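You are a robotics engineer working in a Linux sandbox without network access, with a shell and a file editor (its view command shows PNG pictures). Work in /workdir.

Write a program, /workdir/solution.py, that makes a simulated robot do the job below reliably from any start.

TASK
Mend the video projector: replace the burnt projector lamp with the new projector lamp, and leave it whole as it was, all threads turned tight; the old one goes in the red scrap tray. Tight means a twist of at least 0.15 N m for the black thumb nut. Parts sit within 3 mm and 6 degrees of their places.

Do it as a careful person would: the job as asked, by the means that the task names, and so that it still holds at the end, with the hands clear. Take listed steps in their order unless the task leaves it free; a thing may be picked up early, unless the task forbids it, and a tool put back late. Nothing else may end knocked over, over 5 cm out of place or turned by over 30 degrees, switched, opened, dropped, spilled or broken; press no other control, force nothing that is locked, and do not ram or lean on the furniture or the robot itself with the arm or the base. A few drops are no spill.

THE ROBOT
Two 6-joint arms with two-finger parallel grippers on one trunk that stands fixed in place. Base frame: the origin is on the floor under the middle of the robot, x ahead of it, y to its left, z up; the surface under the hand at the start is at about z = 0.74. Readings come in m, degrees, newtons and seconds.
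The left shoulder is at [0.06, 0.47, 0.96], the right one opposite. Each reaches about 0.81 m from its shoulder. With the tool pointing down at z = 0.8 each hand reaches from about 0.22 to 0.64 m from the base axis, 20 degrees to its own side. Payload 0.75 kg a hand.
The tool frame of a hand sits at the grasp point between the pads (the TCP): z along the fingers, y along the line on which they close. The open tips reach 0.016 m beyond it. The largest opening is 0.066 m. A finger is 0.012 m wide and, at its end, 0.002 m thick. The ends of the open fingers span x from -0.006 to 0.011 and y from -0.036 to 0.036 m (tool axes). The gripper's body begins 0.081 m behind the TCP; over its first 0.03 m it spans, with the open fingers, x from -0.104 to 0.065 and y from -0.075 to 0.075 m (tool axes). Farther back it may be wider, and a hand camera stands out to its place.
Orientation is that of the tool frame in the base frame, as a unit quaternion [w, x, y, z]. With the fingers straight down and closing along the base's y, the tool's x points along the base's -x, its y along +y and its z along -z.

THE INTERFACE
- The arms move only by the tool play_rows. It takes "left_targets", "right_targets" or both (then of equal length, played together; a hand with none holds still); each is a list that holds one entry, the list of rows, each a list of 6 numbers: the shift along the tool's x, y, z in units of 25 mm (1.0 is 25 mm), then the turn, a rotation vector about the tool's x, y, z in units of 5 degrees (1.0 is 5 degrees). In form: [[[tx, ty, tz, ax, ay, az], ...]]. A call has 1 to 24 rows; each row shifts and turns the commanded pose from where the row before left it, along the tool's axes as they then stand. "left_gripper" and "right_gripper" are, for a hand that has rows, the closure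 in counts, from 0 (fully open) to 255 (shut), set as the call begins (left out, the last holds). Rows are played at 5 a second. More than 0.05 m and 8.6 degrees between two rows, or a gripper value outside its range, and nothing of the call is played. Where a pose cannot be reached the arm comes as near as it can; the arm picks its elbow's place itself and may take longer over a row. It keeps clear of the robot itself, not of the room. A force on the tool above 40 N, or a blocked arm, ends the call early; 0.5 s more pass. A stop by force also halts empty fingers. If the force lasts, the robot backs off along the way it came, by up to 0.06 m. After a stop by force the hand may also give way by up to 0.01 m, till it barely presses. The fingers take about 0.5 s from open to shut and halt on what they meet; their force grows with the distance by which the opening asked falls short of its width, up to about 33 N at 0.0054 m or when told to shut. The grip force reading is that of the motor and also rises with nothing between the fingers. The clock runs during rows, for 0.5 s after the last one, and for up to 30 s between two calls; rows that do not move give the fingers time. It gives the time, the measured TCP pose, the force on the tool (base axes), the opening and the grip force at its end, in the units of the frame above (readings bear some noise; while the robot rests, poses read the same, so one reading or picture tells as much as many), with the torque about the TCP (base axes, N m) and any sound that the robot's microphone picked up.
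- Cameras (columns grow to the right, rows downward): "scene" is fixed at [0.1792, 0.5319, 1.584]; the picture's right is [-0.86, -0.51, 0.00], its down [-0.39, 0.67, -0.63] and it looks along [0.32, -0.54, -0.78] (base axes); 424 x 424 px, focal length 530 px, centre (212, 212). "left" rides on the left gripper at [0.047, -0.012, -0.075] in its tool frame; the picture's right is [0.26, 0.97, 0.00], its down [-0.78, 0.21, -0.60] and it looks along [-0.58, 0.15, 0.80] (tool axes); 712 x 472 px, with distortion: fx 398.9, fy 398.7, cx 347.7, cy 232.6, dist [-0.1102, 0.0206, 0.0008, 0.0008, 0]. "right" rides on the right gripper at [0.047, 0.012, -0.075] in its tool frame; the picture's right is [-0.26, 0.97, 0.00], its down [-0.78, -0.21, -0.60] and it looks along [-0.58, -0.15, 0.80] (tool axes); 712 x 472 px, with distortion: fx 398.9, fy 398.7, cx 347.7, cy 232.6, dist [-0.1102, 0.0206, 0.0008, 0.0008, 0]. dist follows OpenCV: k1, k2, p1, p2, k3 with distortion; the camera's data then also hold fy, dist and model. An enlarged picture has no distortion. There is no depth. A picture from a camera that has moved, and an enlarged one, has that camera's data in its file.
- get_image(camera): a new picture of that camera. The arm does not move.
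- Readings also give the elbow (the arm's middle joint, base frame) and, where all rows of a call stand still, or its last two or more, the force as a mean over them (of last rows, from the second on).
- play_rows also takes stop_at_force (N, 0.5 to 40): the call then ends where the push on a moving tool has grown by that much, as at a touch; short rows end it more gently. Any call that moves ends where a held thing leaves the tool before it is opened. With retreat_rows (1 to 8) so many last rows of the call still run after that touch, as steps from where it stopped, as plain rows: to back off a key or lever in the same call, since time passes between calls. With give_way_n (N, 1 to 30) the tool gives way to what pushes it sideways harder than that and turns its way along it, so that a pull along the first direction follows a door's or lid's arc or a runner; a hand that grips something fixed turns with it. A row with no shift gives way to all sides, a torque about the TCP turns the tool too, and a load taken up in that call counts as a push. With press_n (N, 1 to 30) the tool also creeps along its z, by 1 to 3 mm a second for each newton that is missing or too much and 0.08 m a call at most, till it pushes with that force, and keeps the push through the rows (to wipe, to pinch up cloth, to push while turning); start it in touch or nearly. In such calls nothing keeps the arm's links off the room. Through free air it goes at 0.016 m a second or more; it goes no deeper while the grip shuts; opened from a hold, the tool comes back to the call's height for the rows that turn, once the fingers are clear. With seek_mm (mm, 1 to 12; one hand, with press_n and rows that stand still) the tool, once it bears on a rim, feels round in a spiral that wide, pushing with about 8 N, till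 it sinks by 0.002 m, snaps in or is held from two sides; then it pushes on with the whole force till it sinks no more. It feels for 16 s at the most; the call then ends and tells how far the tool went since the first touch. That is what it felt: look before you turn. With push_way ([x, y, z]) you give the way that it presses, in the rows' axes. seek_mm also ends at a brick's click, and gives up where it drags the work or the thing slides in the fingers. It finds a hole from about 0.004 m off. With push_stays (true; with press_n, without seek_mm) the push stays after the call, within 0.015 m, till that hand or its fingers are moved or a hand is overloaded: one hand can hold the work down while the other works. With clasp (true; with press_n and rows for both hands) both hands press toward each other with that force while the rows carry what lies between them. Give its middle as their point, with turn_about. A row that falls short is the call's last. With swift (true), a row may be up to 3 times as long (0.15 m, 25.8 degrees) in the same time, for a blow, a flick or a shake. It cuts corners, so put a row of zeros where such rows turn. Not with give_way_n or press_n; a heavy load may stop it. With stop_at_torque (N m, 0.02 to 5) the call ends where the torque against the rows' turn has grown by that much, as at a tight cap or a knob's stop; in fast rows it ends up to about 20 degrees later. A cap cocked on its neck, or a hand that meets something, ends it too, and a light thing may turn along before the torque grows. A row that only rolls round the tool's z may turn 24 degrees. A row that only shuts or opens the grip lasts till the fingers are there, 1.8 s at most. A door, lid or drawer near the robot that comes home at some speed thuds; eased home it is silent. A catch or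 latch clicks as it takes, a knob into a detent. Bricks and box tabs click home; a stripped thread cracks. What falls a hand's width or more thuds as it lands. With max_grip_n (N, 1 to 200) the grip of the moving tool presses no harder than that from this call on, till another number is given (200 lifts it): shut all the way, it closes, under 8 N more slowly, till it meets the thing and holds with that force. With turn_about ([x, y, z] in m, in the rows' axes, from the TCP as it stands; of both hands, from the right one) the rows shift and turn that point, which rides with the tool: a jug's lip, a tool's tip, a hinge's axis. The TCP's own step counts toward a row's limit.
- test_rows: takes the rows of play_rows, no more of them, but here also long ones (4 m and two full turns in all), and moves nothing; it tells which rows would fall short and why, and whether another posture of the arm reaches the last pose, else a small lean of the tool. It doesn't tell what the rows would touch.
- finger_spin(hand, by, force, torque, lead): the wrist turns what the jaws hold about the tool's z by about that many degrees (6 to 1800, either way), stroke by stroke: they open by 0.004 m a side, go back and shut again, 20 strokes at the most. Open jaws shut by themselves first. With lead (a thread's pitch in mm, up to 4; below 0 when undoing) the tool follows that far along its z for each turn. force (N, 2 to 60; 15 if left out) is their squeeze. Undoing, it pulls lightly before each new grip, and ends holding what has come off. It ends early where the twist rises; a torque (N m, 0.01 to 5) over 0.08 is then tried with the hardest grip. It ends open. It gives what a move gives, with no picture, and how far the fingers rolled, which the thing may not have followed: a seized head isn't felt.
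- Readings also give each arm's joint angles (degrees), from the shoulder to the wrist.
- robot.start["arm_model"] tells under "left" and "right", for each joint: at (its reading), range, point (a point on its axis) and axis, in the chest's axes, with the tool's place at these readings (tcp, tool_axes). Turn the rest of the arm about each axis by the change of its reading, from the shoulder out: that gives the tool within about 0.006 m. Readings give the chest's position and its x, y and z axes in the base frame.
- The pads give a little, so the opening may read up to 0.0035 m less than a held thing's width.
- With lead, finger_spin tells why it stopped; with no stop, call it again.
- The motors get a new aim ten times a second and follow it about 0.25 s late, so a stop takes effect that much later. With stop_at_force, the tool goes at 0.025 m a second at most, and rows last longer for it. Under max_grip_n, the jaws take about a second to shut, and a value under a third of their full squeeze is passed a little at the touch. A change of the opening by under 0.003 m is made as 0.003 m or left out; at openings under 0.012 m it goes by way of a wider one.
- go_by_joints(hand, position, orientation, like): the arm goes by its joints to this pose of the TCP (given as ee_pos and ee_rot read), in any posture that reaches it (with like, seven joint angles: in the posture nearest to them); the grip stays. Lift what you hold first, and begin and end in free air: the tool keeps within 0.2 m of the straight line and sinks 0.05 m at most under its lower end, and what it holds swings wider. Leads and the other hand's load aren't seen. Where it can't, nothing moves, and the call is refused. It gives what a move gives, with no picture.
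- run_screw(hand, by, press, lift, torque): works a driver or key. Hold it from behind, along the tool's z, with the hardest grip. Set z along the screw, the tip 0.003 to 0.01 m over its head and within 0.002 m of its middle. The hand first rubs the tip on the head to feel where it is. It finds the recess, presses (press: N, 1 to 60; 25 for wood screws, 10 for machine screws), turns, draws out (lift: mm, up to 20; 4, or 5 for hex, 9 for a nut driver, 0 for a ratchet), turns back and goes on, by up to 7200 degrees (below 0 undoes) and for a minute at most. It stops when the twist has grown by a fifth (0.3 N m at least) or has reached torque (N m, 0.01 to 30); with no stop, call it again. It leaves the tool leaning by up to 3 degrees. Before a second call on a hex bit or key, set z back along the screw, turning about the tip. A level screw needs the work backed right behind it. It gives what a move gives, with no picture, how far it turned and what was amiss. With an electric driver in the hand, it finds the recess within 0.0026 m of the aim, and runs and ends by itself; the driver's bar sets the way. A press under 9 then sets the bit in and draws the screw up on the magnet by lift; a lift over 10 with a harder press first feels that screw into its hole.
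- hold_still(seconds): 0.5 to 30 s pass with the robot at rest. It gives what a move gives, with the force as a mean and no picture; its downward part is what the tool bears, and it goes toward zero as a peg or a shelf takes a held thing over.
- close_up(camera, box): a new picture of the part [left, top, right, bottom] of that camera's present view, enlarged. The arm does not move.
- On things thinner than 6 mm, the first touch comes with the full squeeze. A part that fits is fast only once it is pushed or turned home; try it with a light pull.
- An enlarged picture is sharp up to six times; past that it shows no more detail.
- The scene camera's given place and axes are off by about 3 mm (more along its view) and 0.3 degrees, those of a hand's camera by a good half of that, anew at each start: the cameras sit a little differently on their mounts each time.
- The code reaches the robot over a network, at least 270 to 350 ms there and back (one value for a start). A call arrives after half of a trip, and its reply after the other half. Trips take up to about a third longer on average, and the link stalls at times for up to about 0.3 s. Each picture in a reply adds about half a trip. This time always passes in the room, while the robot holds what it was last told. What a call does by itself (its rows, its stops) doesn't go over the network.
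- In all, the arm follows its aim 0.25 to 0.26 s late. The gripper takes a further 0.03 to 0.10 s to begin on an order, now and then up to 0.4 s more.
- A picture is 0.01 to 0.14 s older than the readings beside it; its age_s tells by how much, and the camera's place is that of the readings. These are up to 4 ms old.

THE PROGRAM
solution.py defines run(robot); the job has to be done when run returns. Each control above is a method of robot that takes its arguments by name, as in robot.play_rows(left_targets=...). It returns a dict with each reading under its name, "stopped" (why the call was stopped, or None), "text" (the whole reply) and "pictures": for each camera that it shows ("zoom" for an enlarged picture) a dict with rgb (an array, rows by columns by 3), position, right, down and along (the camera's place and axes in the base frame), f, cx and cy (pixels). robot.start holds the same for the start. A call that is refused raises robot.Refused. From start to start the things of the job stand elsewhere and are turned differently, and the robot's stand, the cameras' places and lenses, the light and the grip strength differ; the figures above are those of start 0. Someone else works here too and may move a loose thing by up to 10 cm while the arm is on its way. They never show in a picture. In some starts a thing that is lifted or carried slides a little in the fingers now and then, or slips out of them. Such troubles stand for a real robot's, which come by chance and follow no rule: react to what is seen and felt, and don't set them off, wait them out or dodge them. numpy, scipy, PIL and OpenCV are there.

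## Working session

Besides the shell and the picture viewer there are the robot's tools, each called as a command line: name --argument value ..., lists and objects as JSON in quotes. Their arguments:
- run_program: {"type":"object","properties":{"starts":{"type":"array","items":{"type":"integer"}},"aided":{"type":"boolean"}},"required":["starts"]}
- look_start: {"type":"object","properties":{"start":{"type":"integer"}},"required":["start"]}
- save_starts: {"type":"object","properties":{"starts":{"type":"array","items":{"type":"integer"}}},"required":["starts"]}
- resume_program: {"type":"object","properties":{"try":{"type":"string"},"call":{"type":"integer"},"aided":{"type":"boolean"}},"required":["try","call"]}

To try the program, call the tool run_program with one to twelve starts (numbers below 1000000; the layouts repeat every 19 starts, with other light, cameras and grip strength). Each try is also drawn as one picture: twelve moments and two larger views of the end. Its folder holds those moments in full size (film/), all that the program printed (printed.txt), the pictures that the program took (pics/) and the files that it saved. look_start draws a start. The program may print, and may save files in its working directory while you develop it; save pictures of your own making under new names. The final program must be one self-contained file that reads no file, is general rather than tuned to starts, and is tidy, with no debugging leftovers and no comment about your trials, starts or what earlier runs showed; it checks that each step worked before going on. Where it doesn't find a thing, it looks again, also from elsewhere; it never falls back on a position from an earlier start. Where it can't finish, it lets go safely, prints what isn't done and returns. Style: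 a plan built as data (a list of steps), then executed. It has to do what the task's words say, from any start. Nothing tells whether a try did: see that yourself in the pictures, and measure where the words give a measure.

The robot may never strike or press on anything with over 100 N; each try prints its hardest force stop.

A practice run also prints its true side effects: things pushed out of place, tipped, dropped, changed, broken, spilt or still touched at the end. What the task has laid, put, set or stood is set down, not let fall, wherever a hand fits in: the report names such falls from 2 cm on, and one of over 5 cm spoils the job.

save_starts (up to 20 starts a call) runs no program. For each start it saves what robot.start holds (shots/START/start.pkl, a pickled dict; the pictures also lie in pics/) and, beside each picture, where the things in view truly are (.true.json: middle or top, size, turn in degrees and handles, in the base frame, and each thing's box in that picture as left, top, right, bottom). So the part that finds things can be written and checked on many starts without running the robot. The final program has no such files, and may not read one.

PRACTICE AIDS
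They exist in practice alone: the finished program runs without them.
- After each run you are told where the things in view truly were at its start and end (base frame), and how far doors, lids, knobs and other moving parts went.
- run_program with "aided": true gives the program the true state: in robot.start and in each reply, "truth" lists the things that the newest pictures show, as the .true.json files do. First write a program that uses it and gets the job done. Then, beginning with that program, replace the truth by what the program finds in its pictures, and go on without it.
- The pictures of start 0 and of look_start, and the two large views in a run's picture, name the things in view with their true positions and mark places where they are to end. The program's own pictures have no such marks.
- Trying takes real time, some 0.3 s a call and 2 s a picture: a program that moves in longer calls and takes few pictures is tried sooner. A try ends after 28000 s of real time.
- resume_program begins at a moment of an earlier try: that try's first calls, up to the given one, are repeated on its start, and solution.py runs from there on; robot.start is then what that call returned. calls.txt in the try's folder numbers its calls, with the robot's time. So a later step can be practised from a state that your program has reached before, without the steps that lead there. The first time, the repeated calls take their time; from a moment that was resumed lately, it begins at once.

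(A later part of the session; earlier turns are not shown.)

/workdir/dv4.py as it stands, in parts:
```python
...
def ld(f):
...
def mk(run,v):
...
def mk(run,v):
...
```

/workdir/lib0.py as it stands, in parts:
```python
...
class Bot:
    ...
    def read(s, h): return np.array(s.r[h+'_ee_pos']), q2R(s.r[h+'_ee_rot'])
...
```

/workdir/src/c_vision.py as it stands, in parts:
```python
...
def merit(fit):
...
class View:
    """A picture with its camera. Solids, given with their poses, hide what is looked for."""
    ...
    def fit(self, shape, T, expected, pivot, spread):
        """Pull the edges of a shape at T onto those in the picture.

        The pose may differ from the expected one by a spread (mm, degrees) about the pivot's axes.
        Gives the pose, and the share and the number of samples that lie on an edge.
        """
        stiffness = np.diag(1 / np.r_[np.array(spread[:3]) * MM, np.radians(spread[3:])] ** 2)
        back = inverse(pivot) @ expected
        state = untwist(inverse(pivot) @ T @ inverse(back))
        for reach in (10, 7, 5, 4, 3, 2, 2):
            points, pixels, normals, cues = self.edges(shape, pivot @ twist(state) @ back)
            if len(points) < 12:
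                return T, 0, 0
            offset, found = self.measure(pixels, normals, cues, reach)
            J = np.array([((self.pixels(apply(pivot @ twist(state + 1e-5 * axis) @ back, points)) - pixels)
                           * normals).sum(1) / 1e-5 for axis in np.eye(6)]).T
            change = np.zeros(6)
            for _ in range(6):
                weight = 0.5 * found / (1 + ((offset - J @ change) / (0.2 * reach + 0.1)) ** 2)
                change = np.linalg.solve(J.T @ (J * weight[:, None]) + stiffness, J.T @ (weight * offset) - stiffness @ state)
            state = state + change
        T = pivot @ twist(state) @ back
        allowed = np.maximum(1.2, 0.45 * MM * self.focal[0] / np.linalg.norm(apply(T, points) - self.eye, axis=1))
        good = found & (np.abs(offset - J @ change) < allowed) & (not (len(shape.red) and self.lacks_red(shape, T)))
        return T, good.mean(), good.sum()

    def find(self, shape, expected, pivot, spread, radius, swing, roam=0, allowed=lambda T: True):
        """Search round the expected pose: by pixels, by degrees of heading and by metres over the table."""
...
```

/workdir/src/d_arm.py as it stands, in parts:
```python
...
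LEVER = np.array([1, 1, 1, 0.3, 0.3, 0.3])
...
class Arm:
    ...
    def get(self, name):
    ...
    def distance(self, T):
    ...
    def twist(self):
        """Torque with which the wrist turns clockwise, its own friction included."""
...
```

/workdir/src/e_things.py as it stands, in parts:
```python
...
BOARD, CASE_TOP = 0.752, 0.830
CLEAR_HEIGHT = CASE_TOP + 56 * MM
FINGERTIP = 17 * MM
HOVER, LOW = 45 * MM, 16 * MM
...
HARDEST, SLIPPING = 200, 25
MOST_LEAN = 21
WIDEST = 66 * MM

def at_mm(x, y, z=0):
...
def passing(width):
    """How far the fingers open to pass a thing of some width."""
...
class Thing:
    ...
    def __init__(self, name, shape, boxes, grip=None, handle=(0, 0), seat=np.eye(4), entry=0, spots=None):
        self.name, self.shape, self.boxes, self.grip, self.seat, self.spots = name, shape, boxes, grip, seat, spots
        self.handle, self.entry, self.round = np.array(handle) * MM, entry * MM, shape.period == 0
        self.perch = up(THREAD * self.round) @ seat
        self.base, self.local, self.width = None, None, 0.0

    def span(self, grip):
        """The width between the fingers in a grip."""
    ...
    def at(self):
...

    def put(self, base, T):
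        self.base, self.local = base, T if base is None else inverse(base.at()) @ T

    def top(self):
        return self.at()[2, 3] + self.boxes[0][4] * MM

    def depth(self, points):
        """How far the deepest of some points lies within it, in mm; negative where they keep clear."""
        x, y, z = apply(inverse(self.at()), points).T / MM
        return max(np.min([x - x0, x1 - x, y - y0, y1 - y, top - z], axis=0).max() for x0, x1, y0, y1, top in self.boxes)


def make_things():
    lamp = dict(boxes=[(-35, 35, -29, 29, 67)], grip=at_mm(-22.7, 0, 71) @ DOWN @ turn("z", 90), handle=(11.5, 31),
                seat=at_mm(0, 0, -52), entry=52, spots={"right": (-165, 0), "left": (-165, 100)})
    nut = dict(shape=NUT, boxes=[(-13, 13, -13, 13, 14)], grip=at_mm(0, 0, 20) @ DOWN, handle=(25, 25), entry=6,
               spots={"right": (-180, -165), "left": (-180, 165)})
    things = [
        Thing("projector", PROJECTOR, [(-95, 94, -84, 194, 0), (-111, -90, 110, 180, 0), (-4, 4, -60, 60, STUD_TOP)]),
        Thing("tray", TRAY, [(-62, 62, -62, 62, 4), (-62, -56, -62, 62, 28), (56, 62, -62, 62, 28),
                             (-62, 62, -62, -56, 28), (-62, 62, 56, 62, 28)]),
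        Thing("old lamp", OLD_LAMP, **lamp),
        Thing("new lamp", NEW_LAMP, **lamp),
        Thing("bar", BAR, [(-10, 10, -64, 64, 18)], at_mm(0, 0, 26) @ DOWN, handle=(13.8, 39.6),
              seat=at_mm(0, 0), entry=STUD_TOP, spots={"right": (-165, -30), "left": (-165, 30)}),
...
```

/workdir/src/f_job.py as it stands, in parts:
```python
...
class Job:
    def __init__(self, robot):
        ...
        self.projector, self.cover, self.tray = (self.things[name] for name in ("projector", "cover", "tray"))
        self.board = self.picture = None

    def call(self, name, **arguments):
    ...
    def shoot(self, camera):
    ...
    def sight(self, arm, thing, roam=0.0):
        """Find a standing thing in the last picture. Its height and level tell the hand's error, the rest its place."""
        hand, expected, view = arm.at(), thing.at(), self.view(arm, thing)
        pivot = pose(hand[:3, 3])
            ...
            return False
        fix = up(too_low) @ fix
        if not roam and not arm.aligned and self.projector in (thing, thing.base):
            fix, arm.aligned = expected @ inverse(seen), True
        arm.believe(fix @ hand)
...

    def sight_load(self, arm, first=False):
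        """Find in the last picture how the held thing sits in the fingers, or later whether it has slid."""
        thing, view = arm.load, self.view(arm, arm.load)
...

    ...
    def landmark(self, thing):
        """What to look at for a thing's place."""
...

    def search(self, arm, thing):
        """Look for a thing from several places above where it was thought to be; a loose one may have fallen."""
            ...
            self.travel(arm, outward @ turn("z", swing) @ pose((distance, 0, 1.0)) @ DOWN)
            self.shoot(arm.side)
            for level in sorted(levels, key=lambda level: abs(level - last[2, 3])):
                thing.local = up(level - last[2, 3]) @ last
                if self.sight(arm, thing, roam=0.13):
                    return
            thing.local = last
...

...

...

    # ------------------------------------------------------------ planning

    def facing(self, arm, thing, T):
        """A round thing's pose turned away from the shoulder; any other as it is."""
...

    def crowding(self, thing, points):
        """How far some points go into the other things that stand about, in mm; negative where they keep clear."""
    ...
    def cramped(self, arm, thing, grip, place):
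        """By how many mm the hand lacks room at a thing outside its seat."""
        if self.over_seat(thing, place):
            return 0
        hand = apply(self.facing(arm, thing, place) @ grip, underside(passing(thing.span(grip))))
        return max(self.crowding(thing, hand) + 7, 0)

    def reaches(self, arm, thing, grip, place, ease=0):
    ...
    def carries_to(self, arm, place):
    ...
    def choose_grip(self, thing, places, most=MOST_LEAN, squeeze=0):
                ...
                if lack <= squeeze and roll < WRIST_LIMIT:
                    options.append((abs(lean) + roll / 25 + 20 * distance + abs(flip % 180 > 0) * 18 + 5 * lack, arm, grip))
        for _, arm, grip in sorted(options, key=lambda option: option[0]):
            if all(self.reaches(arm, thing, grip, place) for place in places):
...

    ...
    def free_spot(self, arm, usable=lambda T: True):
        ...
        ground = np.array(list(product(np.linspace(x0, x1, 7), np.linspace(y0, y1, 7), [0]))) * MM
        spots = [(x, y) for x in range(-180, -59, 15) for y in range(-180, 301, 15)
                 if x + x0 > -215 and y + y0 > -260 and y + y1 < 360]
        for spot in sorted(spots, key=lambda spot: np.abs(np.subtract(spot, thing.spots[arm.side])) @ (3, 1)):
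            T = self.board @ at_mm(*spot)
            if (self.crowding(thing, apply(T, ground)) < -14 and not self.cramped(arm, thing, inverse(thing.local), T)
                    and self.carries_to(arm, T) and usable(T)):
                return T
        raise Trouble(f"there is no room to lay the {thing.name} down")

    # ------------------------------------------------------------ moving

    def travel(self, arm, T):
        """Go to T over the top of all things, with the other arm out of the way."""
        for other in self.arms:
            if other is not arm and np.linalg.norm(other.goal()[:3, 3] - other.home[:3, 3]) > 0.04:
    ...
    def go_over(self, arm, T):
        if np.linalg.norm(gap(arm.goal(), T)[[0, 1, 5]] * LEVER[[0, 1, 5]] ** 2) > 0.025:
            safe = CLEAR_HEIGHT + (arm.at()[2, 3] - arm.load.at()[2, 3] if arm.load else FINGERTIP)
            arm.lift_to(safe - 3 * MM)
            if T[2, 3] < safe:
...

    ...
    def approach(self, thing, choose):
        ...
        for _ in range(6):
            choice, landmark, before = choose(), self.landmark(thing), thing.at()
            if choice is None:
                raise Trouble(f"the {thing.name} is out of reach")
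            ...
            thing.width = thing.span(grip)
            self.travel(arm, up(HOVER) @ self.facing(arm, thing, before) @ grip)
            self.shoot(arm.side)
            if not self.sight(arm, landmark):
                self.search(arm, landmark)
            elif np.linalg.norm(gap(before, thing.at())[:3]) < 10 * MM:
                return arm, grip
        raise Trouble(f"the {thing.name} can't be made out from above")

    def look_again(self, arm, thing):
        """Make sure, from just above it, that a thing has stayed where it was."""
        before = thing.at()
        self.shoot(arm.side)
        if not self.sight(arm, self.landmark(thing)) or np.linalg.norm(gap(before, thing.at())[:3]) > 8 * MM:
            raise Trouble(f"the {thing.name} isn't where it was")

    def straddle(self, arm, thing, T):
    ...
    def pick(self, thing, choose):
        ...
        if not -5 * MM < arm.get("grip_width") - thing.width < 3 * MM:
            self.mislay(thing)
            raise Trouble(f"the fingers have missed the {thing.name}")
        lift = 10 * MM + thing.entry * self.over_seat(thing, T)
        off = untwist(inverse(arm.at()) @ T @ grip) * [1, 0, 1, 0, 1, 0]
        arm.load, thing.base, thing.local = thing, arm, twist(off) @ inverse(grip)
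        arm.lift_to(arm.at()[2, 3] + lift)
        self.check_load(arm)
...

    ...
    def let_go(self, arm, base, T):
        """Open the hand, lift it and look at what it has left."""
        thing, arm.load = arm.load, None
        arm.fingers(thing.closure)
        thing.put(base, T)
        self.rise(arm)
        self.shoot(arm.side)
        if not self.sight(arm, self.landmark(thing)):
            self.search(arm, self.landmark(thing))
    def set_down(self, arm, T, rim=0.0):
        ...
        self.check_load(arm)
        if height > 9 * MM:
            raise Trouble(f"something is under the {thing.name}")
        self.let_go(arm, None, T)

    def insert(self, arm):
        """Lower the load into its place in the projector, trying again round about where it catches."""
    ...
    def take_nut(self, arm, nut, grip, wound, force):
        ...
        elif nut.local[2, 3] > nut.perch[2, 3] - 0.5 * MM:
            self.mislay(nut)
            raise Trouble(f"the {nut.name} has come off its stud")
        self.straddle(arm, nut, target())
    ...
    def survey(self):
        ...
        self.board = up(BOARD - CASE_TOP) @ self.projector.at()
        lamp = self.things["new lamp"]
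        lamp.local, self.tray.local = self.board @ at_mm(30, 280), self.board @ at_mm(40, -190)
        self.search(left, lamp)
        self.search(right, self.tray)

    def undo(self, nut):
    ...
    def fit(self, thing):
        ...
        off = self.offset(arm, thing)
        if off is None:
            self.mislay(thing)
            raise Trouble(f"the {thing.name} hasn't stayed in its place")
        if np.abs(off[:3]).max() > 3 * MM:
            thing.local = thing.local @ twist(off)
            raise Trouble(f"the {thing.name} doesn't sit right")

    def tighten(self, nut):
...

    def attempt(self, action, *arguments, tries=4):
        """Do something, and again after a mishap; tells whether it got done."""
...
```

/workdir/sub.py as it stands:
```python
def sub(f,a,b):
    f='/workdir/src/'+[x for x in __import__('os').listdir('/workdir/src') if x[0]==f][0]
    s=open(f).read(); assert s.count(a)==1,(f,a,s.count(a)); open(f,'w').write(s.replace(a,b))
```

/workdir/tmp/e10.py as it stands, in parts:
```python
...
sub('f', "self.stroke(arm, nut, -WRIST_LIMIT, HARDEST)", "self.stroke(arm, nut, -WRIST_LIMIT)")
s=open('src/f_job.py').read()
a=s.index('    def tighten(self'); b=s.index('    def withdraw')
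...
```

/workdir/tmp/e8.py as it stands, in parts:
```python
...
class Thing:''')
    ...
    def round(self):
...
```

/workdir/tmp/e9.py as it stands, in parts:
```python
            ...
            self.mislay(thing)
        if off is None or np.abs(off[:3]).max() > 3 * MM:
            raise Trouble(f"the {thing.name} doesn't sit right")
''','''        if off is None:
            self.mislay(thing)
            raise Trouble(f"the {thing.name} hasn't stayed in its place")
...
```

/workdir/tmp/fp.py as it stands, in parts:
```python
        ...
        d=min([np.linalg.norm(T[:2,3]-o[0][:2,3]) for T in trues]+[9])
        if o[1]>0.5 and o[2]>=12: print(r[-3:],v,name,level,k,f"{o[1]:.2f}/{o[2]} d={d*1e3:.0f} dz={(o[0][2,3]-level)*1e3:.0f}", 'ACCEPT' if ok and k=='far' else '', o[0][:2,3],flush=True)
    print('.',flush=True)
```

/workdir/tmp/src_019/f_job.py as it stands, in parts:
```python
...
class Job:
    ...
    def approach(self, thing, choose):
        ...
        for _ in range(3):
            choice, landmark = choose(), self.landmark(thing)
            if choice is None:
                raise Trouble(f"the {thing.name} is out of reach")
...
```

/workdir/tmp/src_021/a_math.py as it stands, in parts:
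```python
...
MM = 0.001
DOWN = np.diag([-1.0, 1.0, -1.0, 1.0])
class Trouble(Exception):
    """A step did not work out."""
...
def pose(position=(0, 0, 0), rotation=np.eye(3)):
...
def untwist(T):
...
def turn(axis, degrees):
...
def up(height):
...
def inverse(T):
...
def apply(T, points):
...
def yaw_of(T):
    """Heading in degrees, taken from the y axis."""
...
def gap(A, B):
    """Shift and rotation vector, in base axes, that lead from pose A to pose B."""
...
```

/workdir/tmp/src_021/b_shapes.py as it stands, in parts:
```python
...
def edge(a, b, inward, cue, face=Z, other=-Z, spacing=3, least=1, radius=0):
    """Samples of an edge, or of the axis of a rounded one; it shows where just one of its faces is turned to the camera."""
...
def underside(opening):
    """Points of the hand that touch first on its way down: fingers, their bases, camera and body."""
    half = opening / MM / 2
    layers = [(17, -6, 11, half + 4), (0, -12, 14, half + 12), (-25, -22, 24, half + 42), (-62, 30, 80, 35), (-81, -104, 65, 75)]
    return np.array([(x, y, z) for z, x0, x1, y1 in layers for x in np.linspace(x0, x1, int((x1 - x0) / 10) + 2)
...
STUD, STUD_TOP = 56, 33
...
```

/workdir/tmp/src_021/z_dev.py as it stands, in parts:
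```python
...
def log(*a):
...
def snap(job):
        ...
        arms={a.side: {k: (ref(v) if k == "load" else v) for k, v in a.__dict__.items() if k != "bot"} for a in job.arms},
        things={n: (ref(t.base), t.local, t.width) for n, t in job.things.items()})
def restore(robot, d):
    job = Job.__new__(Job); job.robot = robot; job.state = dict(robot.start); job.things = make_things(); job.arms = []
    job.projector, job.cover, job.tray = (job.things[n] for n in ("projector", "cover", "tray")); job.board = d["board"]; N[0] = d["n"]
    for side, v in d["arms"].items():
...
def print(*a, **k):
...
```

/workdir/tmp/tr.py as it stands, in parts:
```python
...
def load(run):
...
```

View /workdir/tmp/a.png

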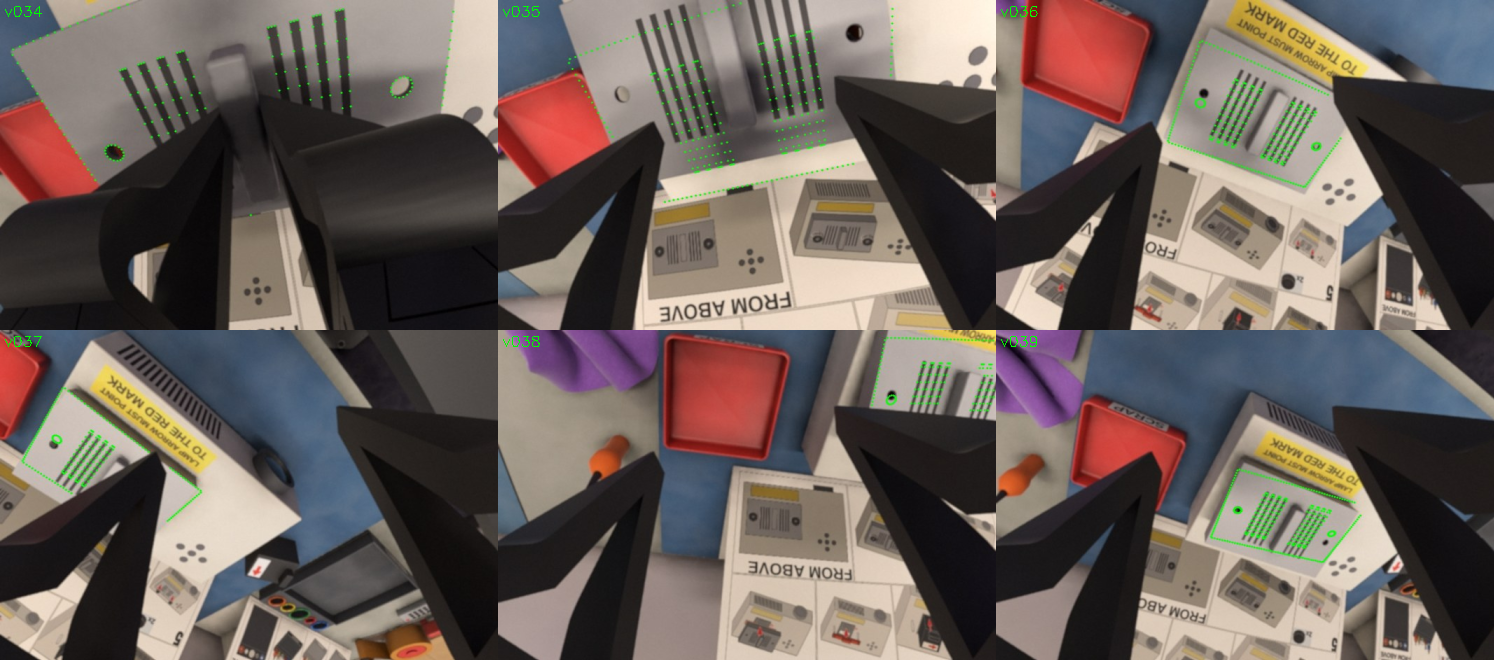

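```bash
cd /workdir && grep -n "load cover" runs/023_start208/log.txt | head -2; cat > tmp/r2.py <<'EOF'
import sys; sys.path.insert(0,'/workdir')
from dv4 import *
j,arm=mk('runs/023_start208',int(sys.argv[1])); t=arm.load; print(t.name, untwist(t.local))
for n,o in j.things.items(): print(n,(inverse(j.board)@o.at())[:3,3]*1e3, yaw_of(o.at()))
x0, x1, y0, y1, _ = t.boxes[0]
ground = np.array(list(product(np.linspace(x0, x1, 7), np.linspace(y0, y1, 7), [0]))) * MM
for spot in [(-90,-180),(-105,-180),(-75,-180),(-90,-165),(-105,-165)]:
    T=j.board@at_mm(*spot); print(spot,j.crowding(t,apply(T,ground)),j.cramped(arm,t,inverse(t.local),T),j.carries_to(arm,T),{o.name:round(o.depth(apply(T@inverse(t.local),underside(passing(12*MM))))) for o in j.things.values() if o is not t})
EOF
python3 tmp/r2.py 35; grep -B3 -A3 "left the tool" runs/021_start*/trace.txt runs/021_start*/log.txt | grep -E "left the tool" | grep -v PRINT | cut -c1-130 | head -20; python3 mont.py 3 0.7 runs/023_start197/v06{3,4,5,6,7,9}.jpg
```

```text
108: 461.8 v034 load cover 0.98/182 change [ 1.0  0.5 -0.5][-0.8 -0.2  0.2]
110: 468.7 v035 load cover 0.97/133 change [0.0 0.0 0.0][0.0 0.0 0.0]
cover [ 0.00  0.00  0.04  0.00 -3.06  0.02]
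projector [ 1.88 -0.04 78.00] 0.007704256263205291
tray [  29.58 -177.79    0.00] 3.5090614830224744
old lamp [ 1.88 -0.04 26.00] 0.007704256263205291
new lamp [ -2.94 298.75   0.00] 110.07323465933891
bar [ 1.88 -0.04 78.00] 0.007704256263205291
cover [-164.85   -1.66   31.54] 0.10161971679486408
right nut [-180.57 -164.75    0.00] -0.02106884076762785
left nut [-179.56 -104.51    0.00] -0.1391243408401911
(-90, -180) -6.393078157067848 0 True {'projector': -34, 'tray': -39, 'old lamp': -74, 'new lamp': -287, 'bar': -39, 'right nut': -50, 'left nut': -49}
(-105, -180) -13.546911698124898 0 True {'projector': -34, 'tray': -51, 'old lamp': -74, 'new lamp': -282, 'bar': -39, 'right nut': -46, 'left nut': -45}
(-75, -180) 4.0 0 True {'projector': -34, 'tray': -31, 'old lamp': -74, 'new lamp': -292, 'bar': -39, 'right nut': -64, 'left nut': -63}
(-90, -165) -5.400130939270113 0 True {'projector': -19, 'tray': -39, 'old lamp': -59, 'new lamp': -273, 'bar': -30, 'right nut': -50, 'left nut': -49}
(-105, -165) -8.489994307377941 0 True {'projector': -19, 'tray': -50, 'old lamp': -59, 'new lamp': -271, 'bar': -31, 'right nut': -47, 'left nut': -45}
runs/021_start100/log.txt:1032.4   !! play_rows stopped in row 12 (left hand): the held thing left the tool; the commanded pose is
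runs/021_start100/log.txt:1057.9   !! play_rows stopped in row 10 (left hand): the held thing left the tool; the commanded pose is
runs/021_start100/log.txt:1083.2   !! play_rows stopped in row 12 (left hand): the held thing left the tool; the commanded pose is
runs/021_start100/log.txt:1109.3   !! play_rows stopped in row 11 (left hand): the held thing left the tool; the commanded pose is
runs/021_start101/log.txt:1203.2   !! play_rows stopped in row 12 (right hand): the held thing left the tool; the commanded pose i
runs/021_start101/log.txt:1224.7   !! play_rows stopped in row 12 (right hand): the held thing left the tool; the commanded pose i
runs/021_start101/log.txt:1246.2   !! play_rows stopped in row 11 (right hand): the held thing left the tool; the commanded pose i
runs/021_start101/log.txt:1274.5   !! play_rows stopped in row 11 (right hand): the held thing left the tool; the commanded pose i
runs/021_start102/log.txt:1009.2   !! play_rows stopped in row 12 (right hand): the held thing left the tool; the commanded pose i
runs/021_start102/log.txt:1031.4   !! play_rows stopped in row 12 (right hand): the held thing left the tool; the commanded pose i
runs/021_start102/log.txt:1056.0   !! play_rows stopped in row 11 (right hand): the held thing left the tool; the commanded pose i
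runs/021_start102/log.txt:1081.3   !! play_rows stopped in row 11 (right hand): the held thing left the tool; the commanded pose i
runs/021_start104/log.txt: 812.0   !! play_rows stopped in row 8 (left hand): the held thing left the tool; the commanded pose is 
runs/021_start104/log.txt:1149.9   !! play_rows stopped in row 12 (right hand): the held thing left the tool; the commanded pose i
runs/021_start104/log.txt:1173.0   !! play_rows stopped in row 12 (right hand): the held thing left the tool; the commanded pose i
runs/021_start104/log.txt:1197.6   !! play_rows stopped in row 12 (right hand): the held thing left the tool; the commanded pose i
runs/021_start104/log.txt:1219.0   !! play_rows stopped in row 12 (right hand): the held thing left the tool; the commanded pose i
runs/021_start105/log.txt:1103.1   !! play_rows stopped in row 11 (right hand): the held thing left the tool; the commanded pose i
runs/021_start105/log.txt:1127.5   !! play_rows stopped in row 11 (right hand): the held thing left the tool; the commanded pose i
runs/021_start105/log.txt:1153.8   !! play_rows stopped in row 9 (right hand): the held thing left the tool; the commanded pose is
```

View /workdir/tmp/a.png

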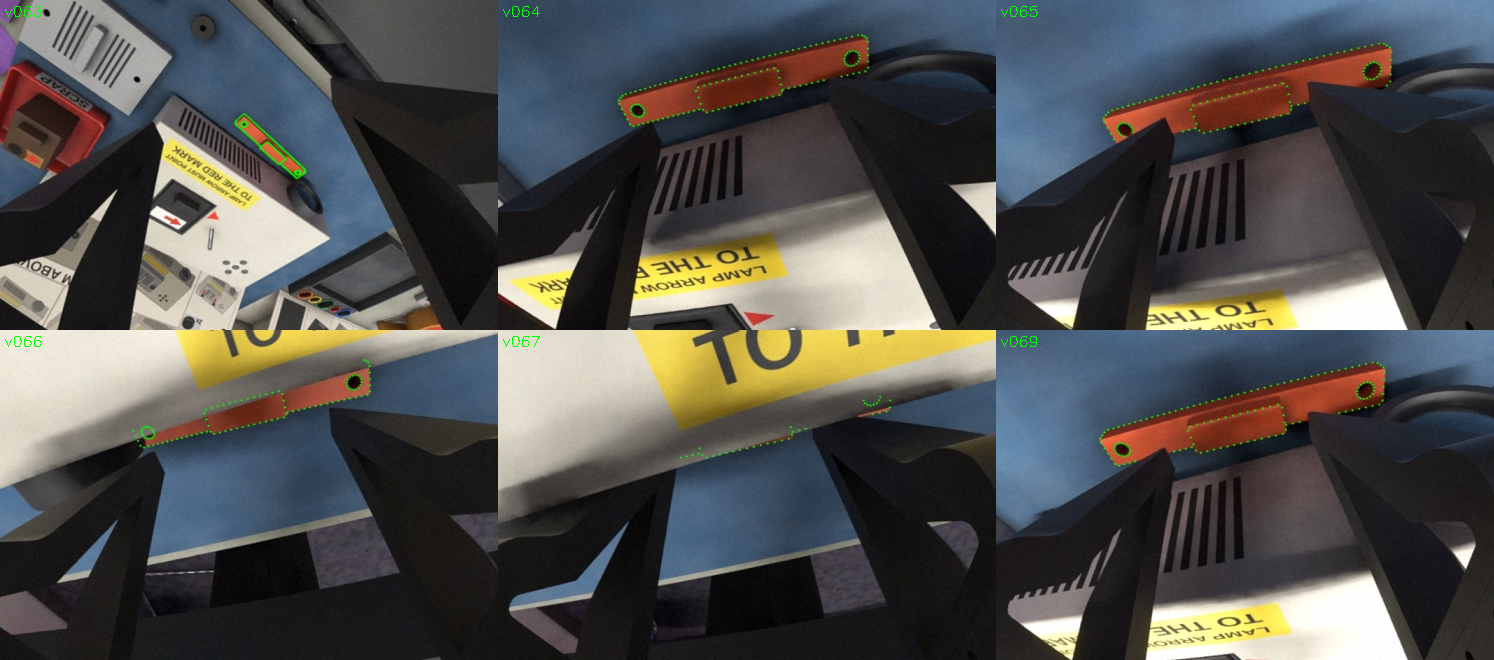

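```bash
cd /workdir && python3 - <<'EOF'
import glob,re
for r in sorted(glob.glob('runs/02[0-3]_start*')+glob.glob('runs/019_start*')):
    try: T=open(r+'/trace.txt').read().split('\n'); L=open(r+'/log.txt').read().split('\n')
    except: continue
    for i,l in enumerate(T):
        m=re.search(r' w([\d.]+) ',l); p=re.search(r' w([\d.]+) ',T[i-1]) if i else None
        if m and p and float(m.group(1))<3 and float(p.group(1))>5 and 'roll' not in l and 'fingers' not in l:
            t=float(l.split()[0]); step=[x for x in L if '=====' in x and float(x.split()[0])<t][-1]
            k=max(j for j in range(i) if 'fingers<pick' in T[j])
            z=lambda s: float(re.search(r'z ?([\d.]+) off',s).group(1))
            print(r[5:],step[7:],l.split()[2],'lift',round(z(l)-z(T[k])),'dt',round(t-float(T[k].split()[0]),1), [x[7:70] for x in L if 'left the tool' in x and '!!' in x and abs(float(x.split()[0])-t)<0.2])
    for l in L:
        m=re.search(r'load .* change \[(.*?)\]\[(.*?)\]',l)
        if m:
            v=[float(x) for x in re.findall(r'-?\d+\.\d',m.group(1))]; w=[float(x) for x in re.findall(r'-?\d+\.\d',m.group(2))]
            if max(map(abs,v))>3.5 or max(map(abs,w))>6: print('     slide',r[5:],l[:110])
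EOF
```

```text
     slide 019_start0  151.4 v016 load right nut 0.57/21 OK change [-4.1 -0.2 -6.1][ 0.3 -1.5  0.0]
     slide 019_start18  155.0 v015 load right nut 0.59/23 OK change [-2.2  0.0 -4.8][-0.0 -2.0 -0.0]
     slide 019_start18  491.1 v043 load old lamp 0.68/70 OK change [3.7 1.0 0.2][-0.7  3.4  0.1]
     slide 019_start3  374.5 v031 load cover 0.76/152 OK change [1.0 0.3 4.9][-0.6  2.0 -0.2]
     slide 019_start9  795.5 v063 load right nut 0.63/32 OK change [3.8 0.2 6.6][-0.3 -2.3  0.0]
     slide 019_start9 1007.4 v080 load left nut 0.71/34 OK change [ 4.1 -0.0  0.9][ 0.2 -1.0 -0.0]
     slide 020_start0  775.2 v063 load new lamp 0.17/22 0.50/62 OK change [3.3 0.8 4.2][-0.6  2.8  0.1]
     slide 020_start0  815.0 v065 load new lamp 0.28/35 0.44/54 OK change [ 1.5  0.4 -4.6][-0.2  1.2  0.5]
     slide 020_start0 1093.4 v079 load new lamp 0.17/20 0.41/47 OK change [ 3.8  1.3 -3.3][-1.0  3.2  0.5]
     slide 020_start0 1192.3 v084 load new lamp 0.18/21 0.41/49 OK change [-5.8  0.1  1.7][ 0.0 -6.0  0.4]
     slide 020_start0 1211.4 v086 load new lamp 0.18/22 0.41/48 OK change [ 3.8 -0.3 -3.0][ 0.3  3.2 -0.3]
     slide 020_start18  981.0 v085 load right nut 0.21/10 0.59/30 OK change [ 3.8 -0.1 -2.6][ 0.0 -0.0 -0.1]
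     slide 020_start5  620.0 v054 load old lamp 0.38/36 0.58/56 OK change [ 1.4 -0.1  5.5][ 0.1  1.7 -0.1]
     slide 020_start6 1186.2 v096 load left nut 0.26/14 0.64/36 OK change [ 3.8 -0.1 -1.8][-0.0  0.0 -0.1]
     slide 021_start100  854.0 v078 load right nut 1.00/43 change [-3.8  0.0 -2.1][ 0.0 -0.0 -0.0]
021_start104 ===== 10 fit ['cover'] move<lift_to<go_over lift 85 dt 5.0 ['  !! play_rows stopped in row 8 (left hand): the held thing lef']
     slide 021_start105  656.7 v054 load new lamp 1.00/76 change [1.1 0.3 6.4][-0.3  1.3 -0.0]
     slide 021_start108  593.7 v051 load new lamp 1.00/77 change [0.4 0.4 6.7][-0.3  0.5 -0.0]
021_start109 ===== 6 lay_aside ['bar'] move<lift_to<pick lift 35 dt 2.2 ['  !! play_rows stopped in row 5 (right hand): the held thing le']
     slide 021_start109  458.1 v036 load cover 1.00/137 change [ 1.5 -0.0  4.2][ 0.1  1.8 -0.4]
     slide 021_start109  684.9 v059 load new lamp 1.00/58 change [1.3 0.4 7.0][-0.4  1.1  0.1]
     slide 021_start114  801.3 v071 load cover 1.00/150 change [1.8 0.2 6.7][-0.3  1.4  0.4]
021_start115 ===== 7 scrap ['old lamp'] move<lift_to<pick lift 62 dt 2.3 ['  !! play_rows stopped in row 7 (right hand): the held thing le']
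021_start115 ===== 7 scrap ['old lamp'] move<lift_to<pick lift 47 dt 2.4 ['  !! play_rows stopped in row 6 (right hand): the held thing le']
     slide 021_start117  665.8 v059 load new lamp 1.00/50 change [0.9 0.1 4.5][-0.1  0.9 -0.1]
     slide 023_start193  649.0 v056 load new lamp 0.86/100 change [0.1 0.0 7.1][-0.1 -0.5  0.1]
023_start203 ===== 5 lay_aside ['cover'] move<lift_to<go_over lift 60 dt 5.0 ['  !! play_rows stopped in row 5 (right hand): the held thing le']
```

```bash
cd /workdir && cp -r src tmp/src_023 && cat > tmp/e16.py <<'EOF'
from sub import sub
# --- things
sub('e','self.base, self.local, self.width = None, None, 0.0','self.base, self.local, self.astray, self.width = None, None, False, 0.0')
sub('e','''    def put(self, base, T):
        self.base, self.local = base, T if base is None else inverse(base.at()) @ T
''','''    def put(self, base, T):
        self.base, self.local, self.astray = base, T if base is None else inverse(base.at()) @ T, False

    def mislay(self):
        """Take it to have come to rest anyhow, somewhere under its last place."""
        self.base, self.local, self.astray = None, self.at(), True

    def sole(self, T):
        x0, x1, y0, y1, _ = self.boxes[0]
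        return apply(T, np.array(list(product(np.linspace(x0, x1, 7), np.linspace(y0, y1, 7), [0]))) * MM)
''')
sub('e','''[(-95, 94, -84, 194, 0), (-111, -90, 110, 180, 0), (-4, 4, -60, 60, STUD_TOP)]),''',
 '''[(-95, 94, -84, 194, 0), (-111, -90, 110, 180, 0),
                                       *((-6, 6, y - 6, y + 6, STUD_TOP) for y in (-STUD, STUD))]),''')
# --- vision
sub('c','''        The pose may differ from the expected one by a spread (mm, degrees) about the pivot's axes.
        Gives the pose, and the share and the number of samples that lie on an edge.
        """
''','''        The pose may differ from the expected one by a spread (mm, degrees) about the axes of a pivot, or else its own.
        Gives the pose, and the share and the number of samples that lie on an edge.
        """
        pivot = expected @ pose(shape.middle) if pivot is None else pivot
''')
sub('b','(-25, -22, 24, half + 42), (-62, 30, 80, 35), (-81, -104, 65, 75)]','(-25, -23, 24, half + 42),\n              (-45, 24, 44, 10), (-62, 30, 80, 35), (-81, -104, 65, 75)]')
sub('b','fingers, their bases, camera and body."""','fingers, their bases, the camera with its view, and body."""')
# --- job
sub('f','''        self.board = self.picture = None
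''','''        self.board, self.picture, self.blocked = None, None, []
''')
sub('f','''        """Find a standing thing in the last picture. Its height and level tell the hand's error, the rest its place."""
''','''        """Find a standing thing in the last picture. Its height and level tell the hand's error, the rest its place;
        the projector's place is the mark that both hands go by."""
        if thing.astray:
            return self.sight_stray(arm, thing, roam)
''')
sub('f','''        if not roam and not arm.aligned and self.projector in (thing, thing.base):
''','''        if self.projector in (thing, thing.base) and np.linalg.norm(gap(expected, fix @ seen)[:2]) < 35 * MM:
''')
sub('f','''    def sight_load(self, arm, first=False):
''','''    def sight_stray(self, arm, thing, roam):
        """Find in the last picture a thing that may lie at any height and slant."""
        last, view, spread = thing.at(), self.view(arm, thing), (50, 50, 15, 15, 15, 30)
        fits = [view.find(thing.shape, last, None, spread, 24, 0)]
        for height in np.arange(BOARD, CASE_TOP + 50 * MM, 19.5 * MM):
            T = pose((*last[:2, 3], height)) @ turn("z", yaw_of(last))
            fits.append(view.find(thing.shape, T, None, spread, 80, 180, roam or 0.01, lambda T: self.may_lie(thing, T)))
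        fits = [fit for fit in fits if fit[1] > 0.6 and merit(fit) > 2.6 and self.may_lie(thing, fit[0])]
        if fits:
            thing.local = max(fits, key=merit)[0]
        return bool(fits)

    def sight_load(self, arm, first=False):
''')
a=open('src/f_job.py').read(); i=a.index('    def search(self'); k=a.index('    # ------------------------------------------------------------ planning')
sub('f',a[i:k],'''    def lookout(self, arm, thing, back=0.08, swing=0):
        """A pose high up, short of a thing and to one side, from which a hand sees the thing and all round it."""
        outward = pose(arm.points[0] * [1, 1, 0]) @ arm.outward(thing.at()) @ turn("z", swing)
        return outward @ pose((np.clip(arm.distance(thing.at()) - back, 0.24, 0.48), 0, 1.0)) @ DOWN

    def search(self, arm, thing):
        """Look for a thing from several places; a loose one that isn't found may have fallen."""
        for back, swing in ((0.08, 0), (0.1, 18), (0.1, -18), (0.18, 0), (0.0, 0)):
            self.travel(arm, self.lookout(arm, thing, back, swing))
            self.shoot(arm.side)
            if self.sight(arm, thing, roam=0.13):
                return
        if thing.base is None and thing.grip is not None:
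            thing.mislay()
        raise Trouble(f"the {thing.name} is not to be seen")

    def may_lie(self, thing, T):
        """Whether a thing can rest at some pose: it is neither in the air nor inside another thing."""
        sole = thing.sole(T)
        borne = sole[:, 2].min() < BOARD + 10 * MM or self.crowding(thing, sole) > -10
        return borne and T[2, 3] > BOARD - 22 * MM and (self.over_seat(thing, T) or self.crowding(thing, [T[:3, 3] + Z * 8 * MM]) < 0)

    def over_seat(self, thing, T):
        x, y, z = gap(self.projector.at() @ thing.seat, T)[:3]
        return np.hypot(x, y) < 20 * MM and z > -10 * MM

''')
sub('f','''        """By how many mm the hand lacks room at a thing outside its seat."""
        if self.over_seat(thing, place):
            return 0
        hand = apply(self.facing(arm, thing, place) @ grip, underside(passing(thing.span(grip))))
        return max(self.crowding(thing, hand) + 7, 0)
''','''        """By how many mm the hand lacks room at a thing outside its seat; negative where there is some to spare."""
        if self.over_seat(thing, place):
            return -SPARE
        return self.crowding(thing, apply(self.facing(arm, thing, place) @ grip, underside(passing(thing.span(grip))))) + 7
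''')
sub('f','''                    options.append((abs(lean) + roll / 25 + 20 * distance + abs(flip % 180 > 0) * 18 + 5 * lack, arm, grip))
''','''                    risk = 1.5 * max(lack + SPARE, 0) + 4 * max(lack, 0) + 18 * (flip % 180 > 0)
                    options.append((abs(lean) + roll / 25 + 20 * distance + risk, arm, grip))
''')
sub('e','MOST_LEAN = 21\n','MOST_LEAN, SPARE = 21, 10\n')
sub('f','''        ground = np.array(list(product(np.linspace(x0, x1, 7), np.linspace(y0, y1, 7), [0]))) * MM
        spots = [(x, y) for x in range(-180, -59, 15) for y in range(-180, 301, 15)
                 if x + x0 > -215 and y + y0 > -260 and y + y1 < 360]
        for spot in sorted(spots, key=lambda spot: np.abs(np.subtract(spot, thing.spots[arm.side])) @ (3, 1)):
            T = self.board @ at_mm(*spot)
            if (self.crowding(thing, apply(T, ground)) < -14 and not self.cramped(arm, thing, inverse(thing.local), T)
                    and self.carries_to(arm, T) and usable(T)):
                return T
''','''        spots = [(x, y) for x in range(-180, -59, 15) for y in range(-180, 301, 15)
                 if x + x0 > -215 and y + y0 > -260 and y + y1 < 360]

        def dislike(spot):
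            across = spot[1] + y1 - 70 if arm.side == "right" else -40 - spot[1] - y0
            return np.abs(np.subtract(spot, thing.spots[arm.side])) @ (3, 1) + 4 * max(across, 0)

        for spot in sorted(spots, key=dislike):
            T = self.board @ at_mm(*spot)
            if (self.crowding(thing, thing.sole(T)) < -14 and self.cramped(arm, thing, inverse(thing.local), T) <= 0
                    and all(np.linalg.norm(gap(T, other)[:2]) > 0.05 for other in self.blocked)
                    and self.carries_to(arm, T) and usable(T)):
                return T
''')
sub('f','''            safe = CLEAR_HEIGHT + (arm.at()[2, 3] - arm.load.at()[2, 3] if arm.load else FINGERTIP)
''','''            clear = max([CLEAR_HEIGHT] + [thing.top() + 20 * MM for thing in self.things.values() if thing.astray])
            safe = clear + (arm.at()[2, 3] - arm.load.at()[2, 3] if arm.load else FINGERTIP)
''')
sub('f','''            choice, landmark, before = choose(), self.landmark(thing), thing.at()
''','''            choice, landmark = choose(), self.landmark(thing)
''')
sub('f','''            self.travel(arm, up(HOVER) @ self.facing(arm, thing, before) @ grip)
            self.shoot(arm.side)
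            if not self.sight(arm, landmark):
                self.search(arm, landmark)
            elif np.linalg.norm(gap(before, thing.at())[:3]) < 10 * MM:
                return arm, grip
''','''            self.travel(arm, up(HOVER) @ self.facing(arm, thing, thing.at()) @ grip)
            change = self.look(arm, thing)
            if change is None:
                self.search(arm, landmark)
            elif change < 10 * MM:
                return arm, grip
''')
sub('f','''        before = thing.at()
        self.shoot(arm.side)
        if not self.sight(arm, self.landmark(thing)) or np.linalg.norm(gap(before, thing.at())[:3]) > 8 * MM:
            raise Trouble(f"the {thing.name} isn't where it was")
''','''        change = self.look(arm, thing)
        if change is None or change > 8 * MM:
            raise Trouble(f"the {thing.name} isn't where it was")
''')
sub('f','''    def lookout(self''','''    def look(self, arm, thing):
        """Take a picture of a thing; gives how far it is from where the hand took it to be, or None if it isn't seen."""
        before = inverse(arm.at()) @ thing.at()
        self.shoot(arm.side)
        if not self.sight(arm, self.landmark(thing)):
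            return None
        return np.linalg.norm(gap(before, inverse(arm.at()) @ thing.at()) * LEVER ** 2)

    def lookout(self''')
sub('f','''            choice, landmark = choose(), self.landmark(thing)
''','''            choice = choose()
''')
sub('f','''            if change is None:
                self.search(arm, landmark)
''','''            if change is None:
                self.search(arm, self.landmark(thing))
''')
sub('f','''            self.mislay(thing)
            raise Trouble(f"the fingers have missed''','''            thing.mislay()
            raise Trouble(f"the fingers have missed''')
sub('f','''        arm.load, thing.base, thing.local = thing, arm, twist(off) @ inverse(grip)
''','''        arm.load = thing
        thing.put(arm, arm.at() @ twist(off) @ inverse(grip))
''')
sub('f','''        self.shoot(arm.side)
        if not self.sight(arm, self.landmark(thing)):
            self.search(arm, self.landmark(thing))

''','''        if self.look(arm, thing) is None:
            self.search(arm, self.landmark(thing))

''')
sub('f','''        if height > 9 * MM:
''','''        if height > 9 * MM:
            self.blocked.append(T)
''')
sub('f','''            self.mislay(nut)
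''','''            nut.mislay()
''')
sub('f','''        lamp = self.things["new lamp"]
        lamp.local, self.tray.local = self.board @ at_mm(30, 280), self.board @ at_mm(40, -190)
        self.search(left, lamp)
        self.search(right, self.tray)
''','''        for arm, thing, side in ((left, self.things["new lamp"], 280), (right, self.tray, -190)):
            self.search(arm, self.cover)
            thing.put(None, self.board @ at_mm(30, side))
            self.search(arm, thing)
''')
sub('f','''        if off is None:
            self.mislay(thing)
            raise Trouble(f"the {thing.name} hasn't stayed in its place")
        if np.abs(off[:3]).max() > 3 * MM:
            thing.local = thing.local @ twist(off)
            raise Trouble(f"the {thing.name} doesn't sit right")
''','''        if off is None or np.abs(off[:3]).max() > 3 * MM:
            thing.mislay()
            raise Trouble(f"the {thing.name} doesn't sit right")
''')
sub('f','''                thing, arm.load = arm.load, None
                if self.over_seat(thing, thing.at()):
                    thing.base, thing.local = self.projector, thing.perch
                else:
                    self.mislay(thing)
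''','''                arm.load.mislay()
                arm.load = None
''')
sub('f','*arguments, tries=4)','*arguments, tries=6)')
sub('z','things={n: (ref(t.base), t.local, t.width) for n, t in job.things.items()})','things={n: (ref(t.base), t.local, t.width) for n, t in job.things.items()}, astray=[n for n, t in job.things.items() if t.astray])')
sub('z','''job.board = d["board"];''','''job.board = d["board"]; job.blocked = [];''')
EOF
PYTHONPATH=. python3 tmp/e16.py && cat >> dv4.py <<'EOF'
_mk2=mk
def mk(run,v):
    j,a=_mk2(run,v)
    for n in ld(f'{run}/v{v:03d}.pkl')['snap'].get('astray',[]): j.things[n].astray=True
    return j,a
EOF
cat > tmp/s1.py <<'EOF'
import sys; sys.path.insert(0,'/workdir')
from dv4 import *
import time
for v in range(35,41):
    j,arm=mk('runs/023_start203',v); t=j.cover; t.put(None,up(0.05)@t.at()); t.mislay(); t0=time.process_time()
    F=[]; f0=View.find
    def f(s,*a):
        o=f0(s,*a); F.append(o); return o
    View.find=f
    ok=j.sight(arm,t,0.13*(v>35)); View.find=f0
    print(v,ok,untwist(inverse(j.projector.at())@t.at())*[1e3,1e3,1e3,57,57,57],' '.join(f'{o[1]:.2f}/{o[2]}' for o in F),f'{time.process_time()-t0:.1f}s')
EOF
python3 tmp/s1.py
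```

```text
35 True [ -3.07  -3.27  14.23   0.01 -16.87  -0.13] 0.22/61 0.00/0 0.00/0 0.00/0 0.00/0 0.32/91 0.99/276 0.34/82 0.8s
36 True [ -2.10  -3.14  13.95   0.08 -17.19  -0.26] 0.24/86 0.37/145 0.32/115 0.34/119 0.27/100 0.96/364 0.97/365 0.46/172 7.0s
37 True [ -5.91  -4.94  15.05  -0.08 -16.45  -0.23] 0.31/62 0.74/55 0.35/86 0.39/97 0.36/69 0.65/150 0.85/187 0.38/92 6.0s
38 False [ 0.00  0.00 50.00  0.00  0.00  0.00] 0.49/50 0.33/122 0.35/117 0.39/146 0.32/120 0.33/126 0.53/76 0.29/35 5.7s
39 True [ -2.81  -3.31  15.23  -0.04 -16.84  -0.22] 0.53/210 0.35/133 0.27/94 0.36/104 0.36/104 0.97/380 0.97/380 0.53/201 5.7s
40 True [ -2.56  -3.07  14.13   0.05 -16.88  -0.33] 0.29/102 0.42/167 0.42/87 0.40/48 0.37/145 0.80/289 0.80/289 0.35/118 6.8s
```

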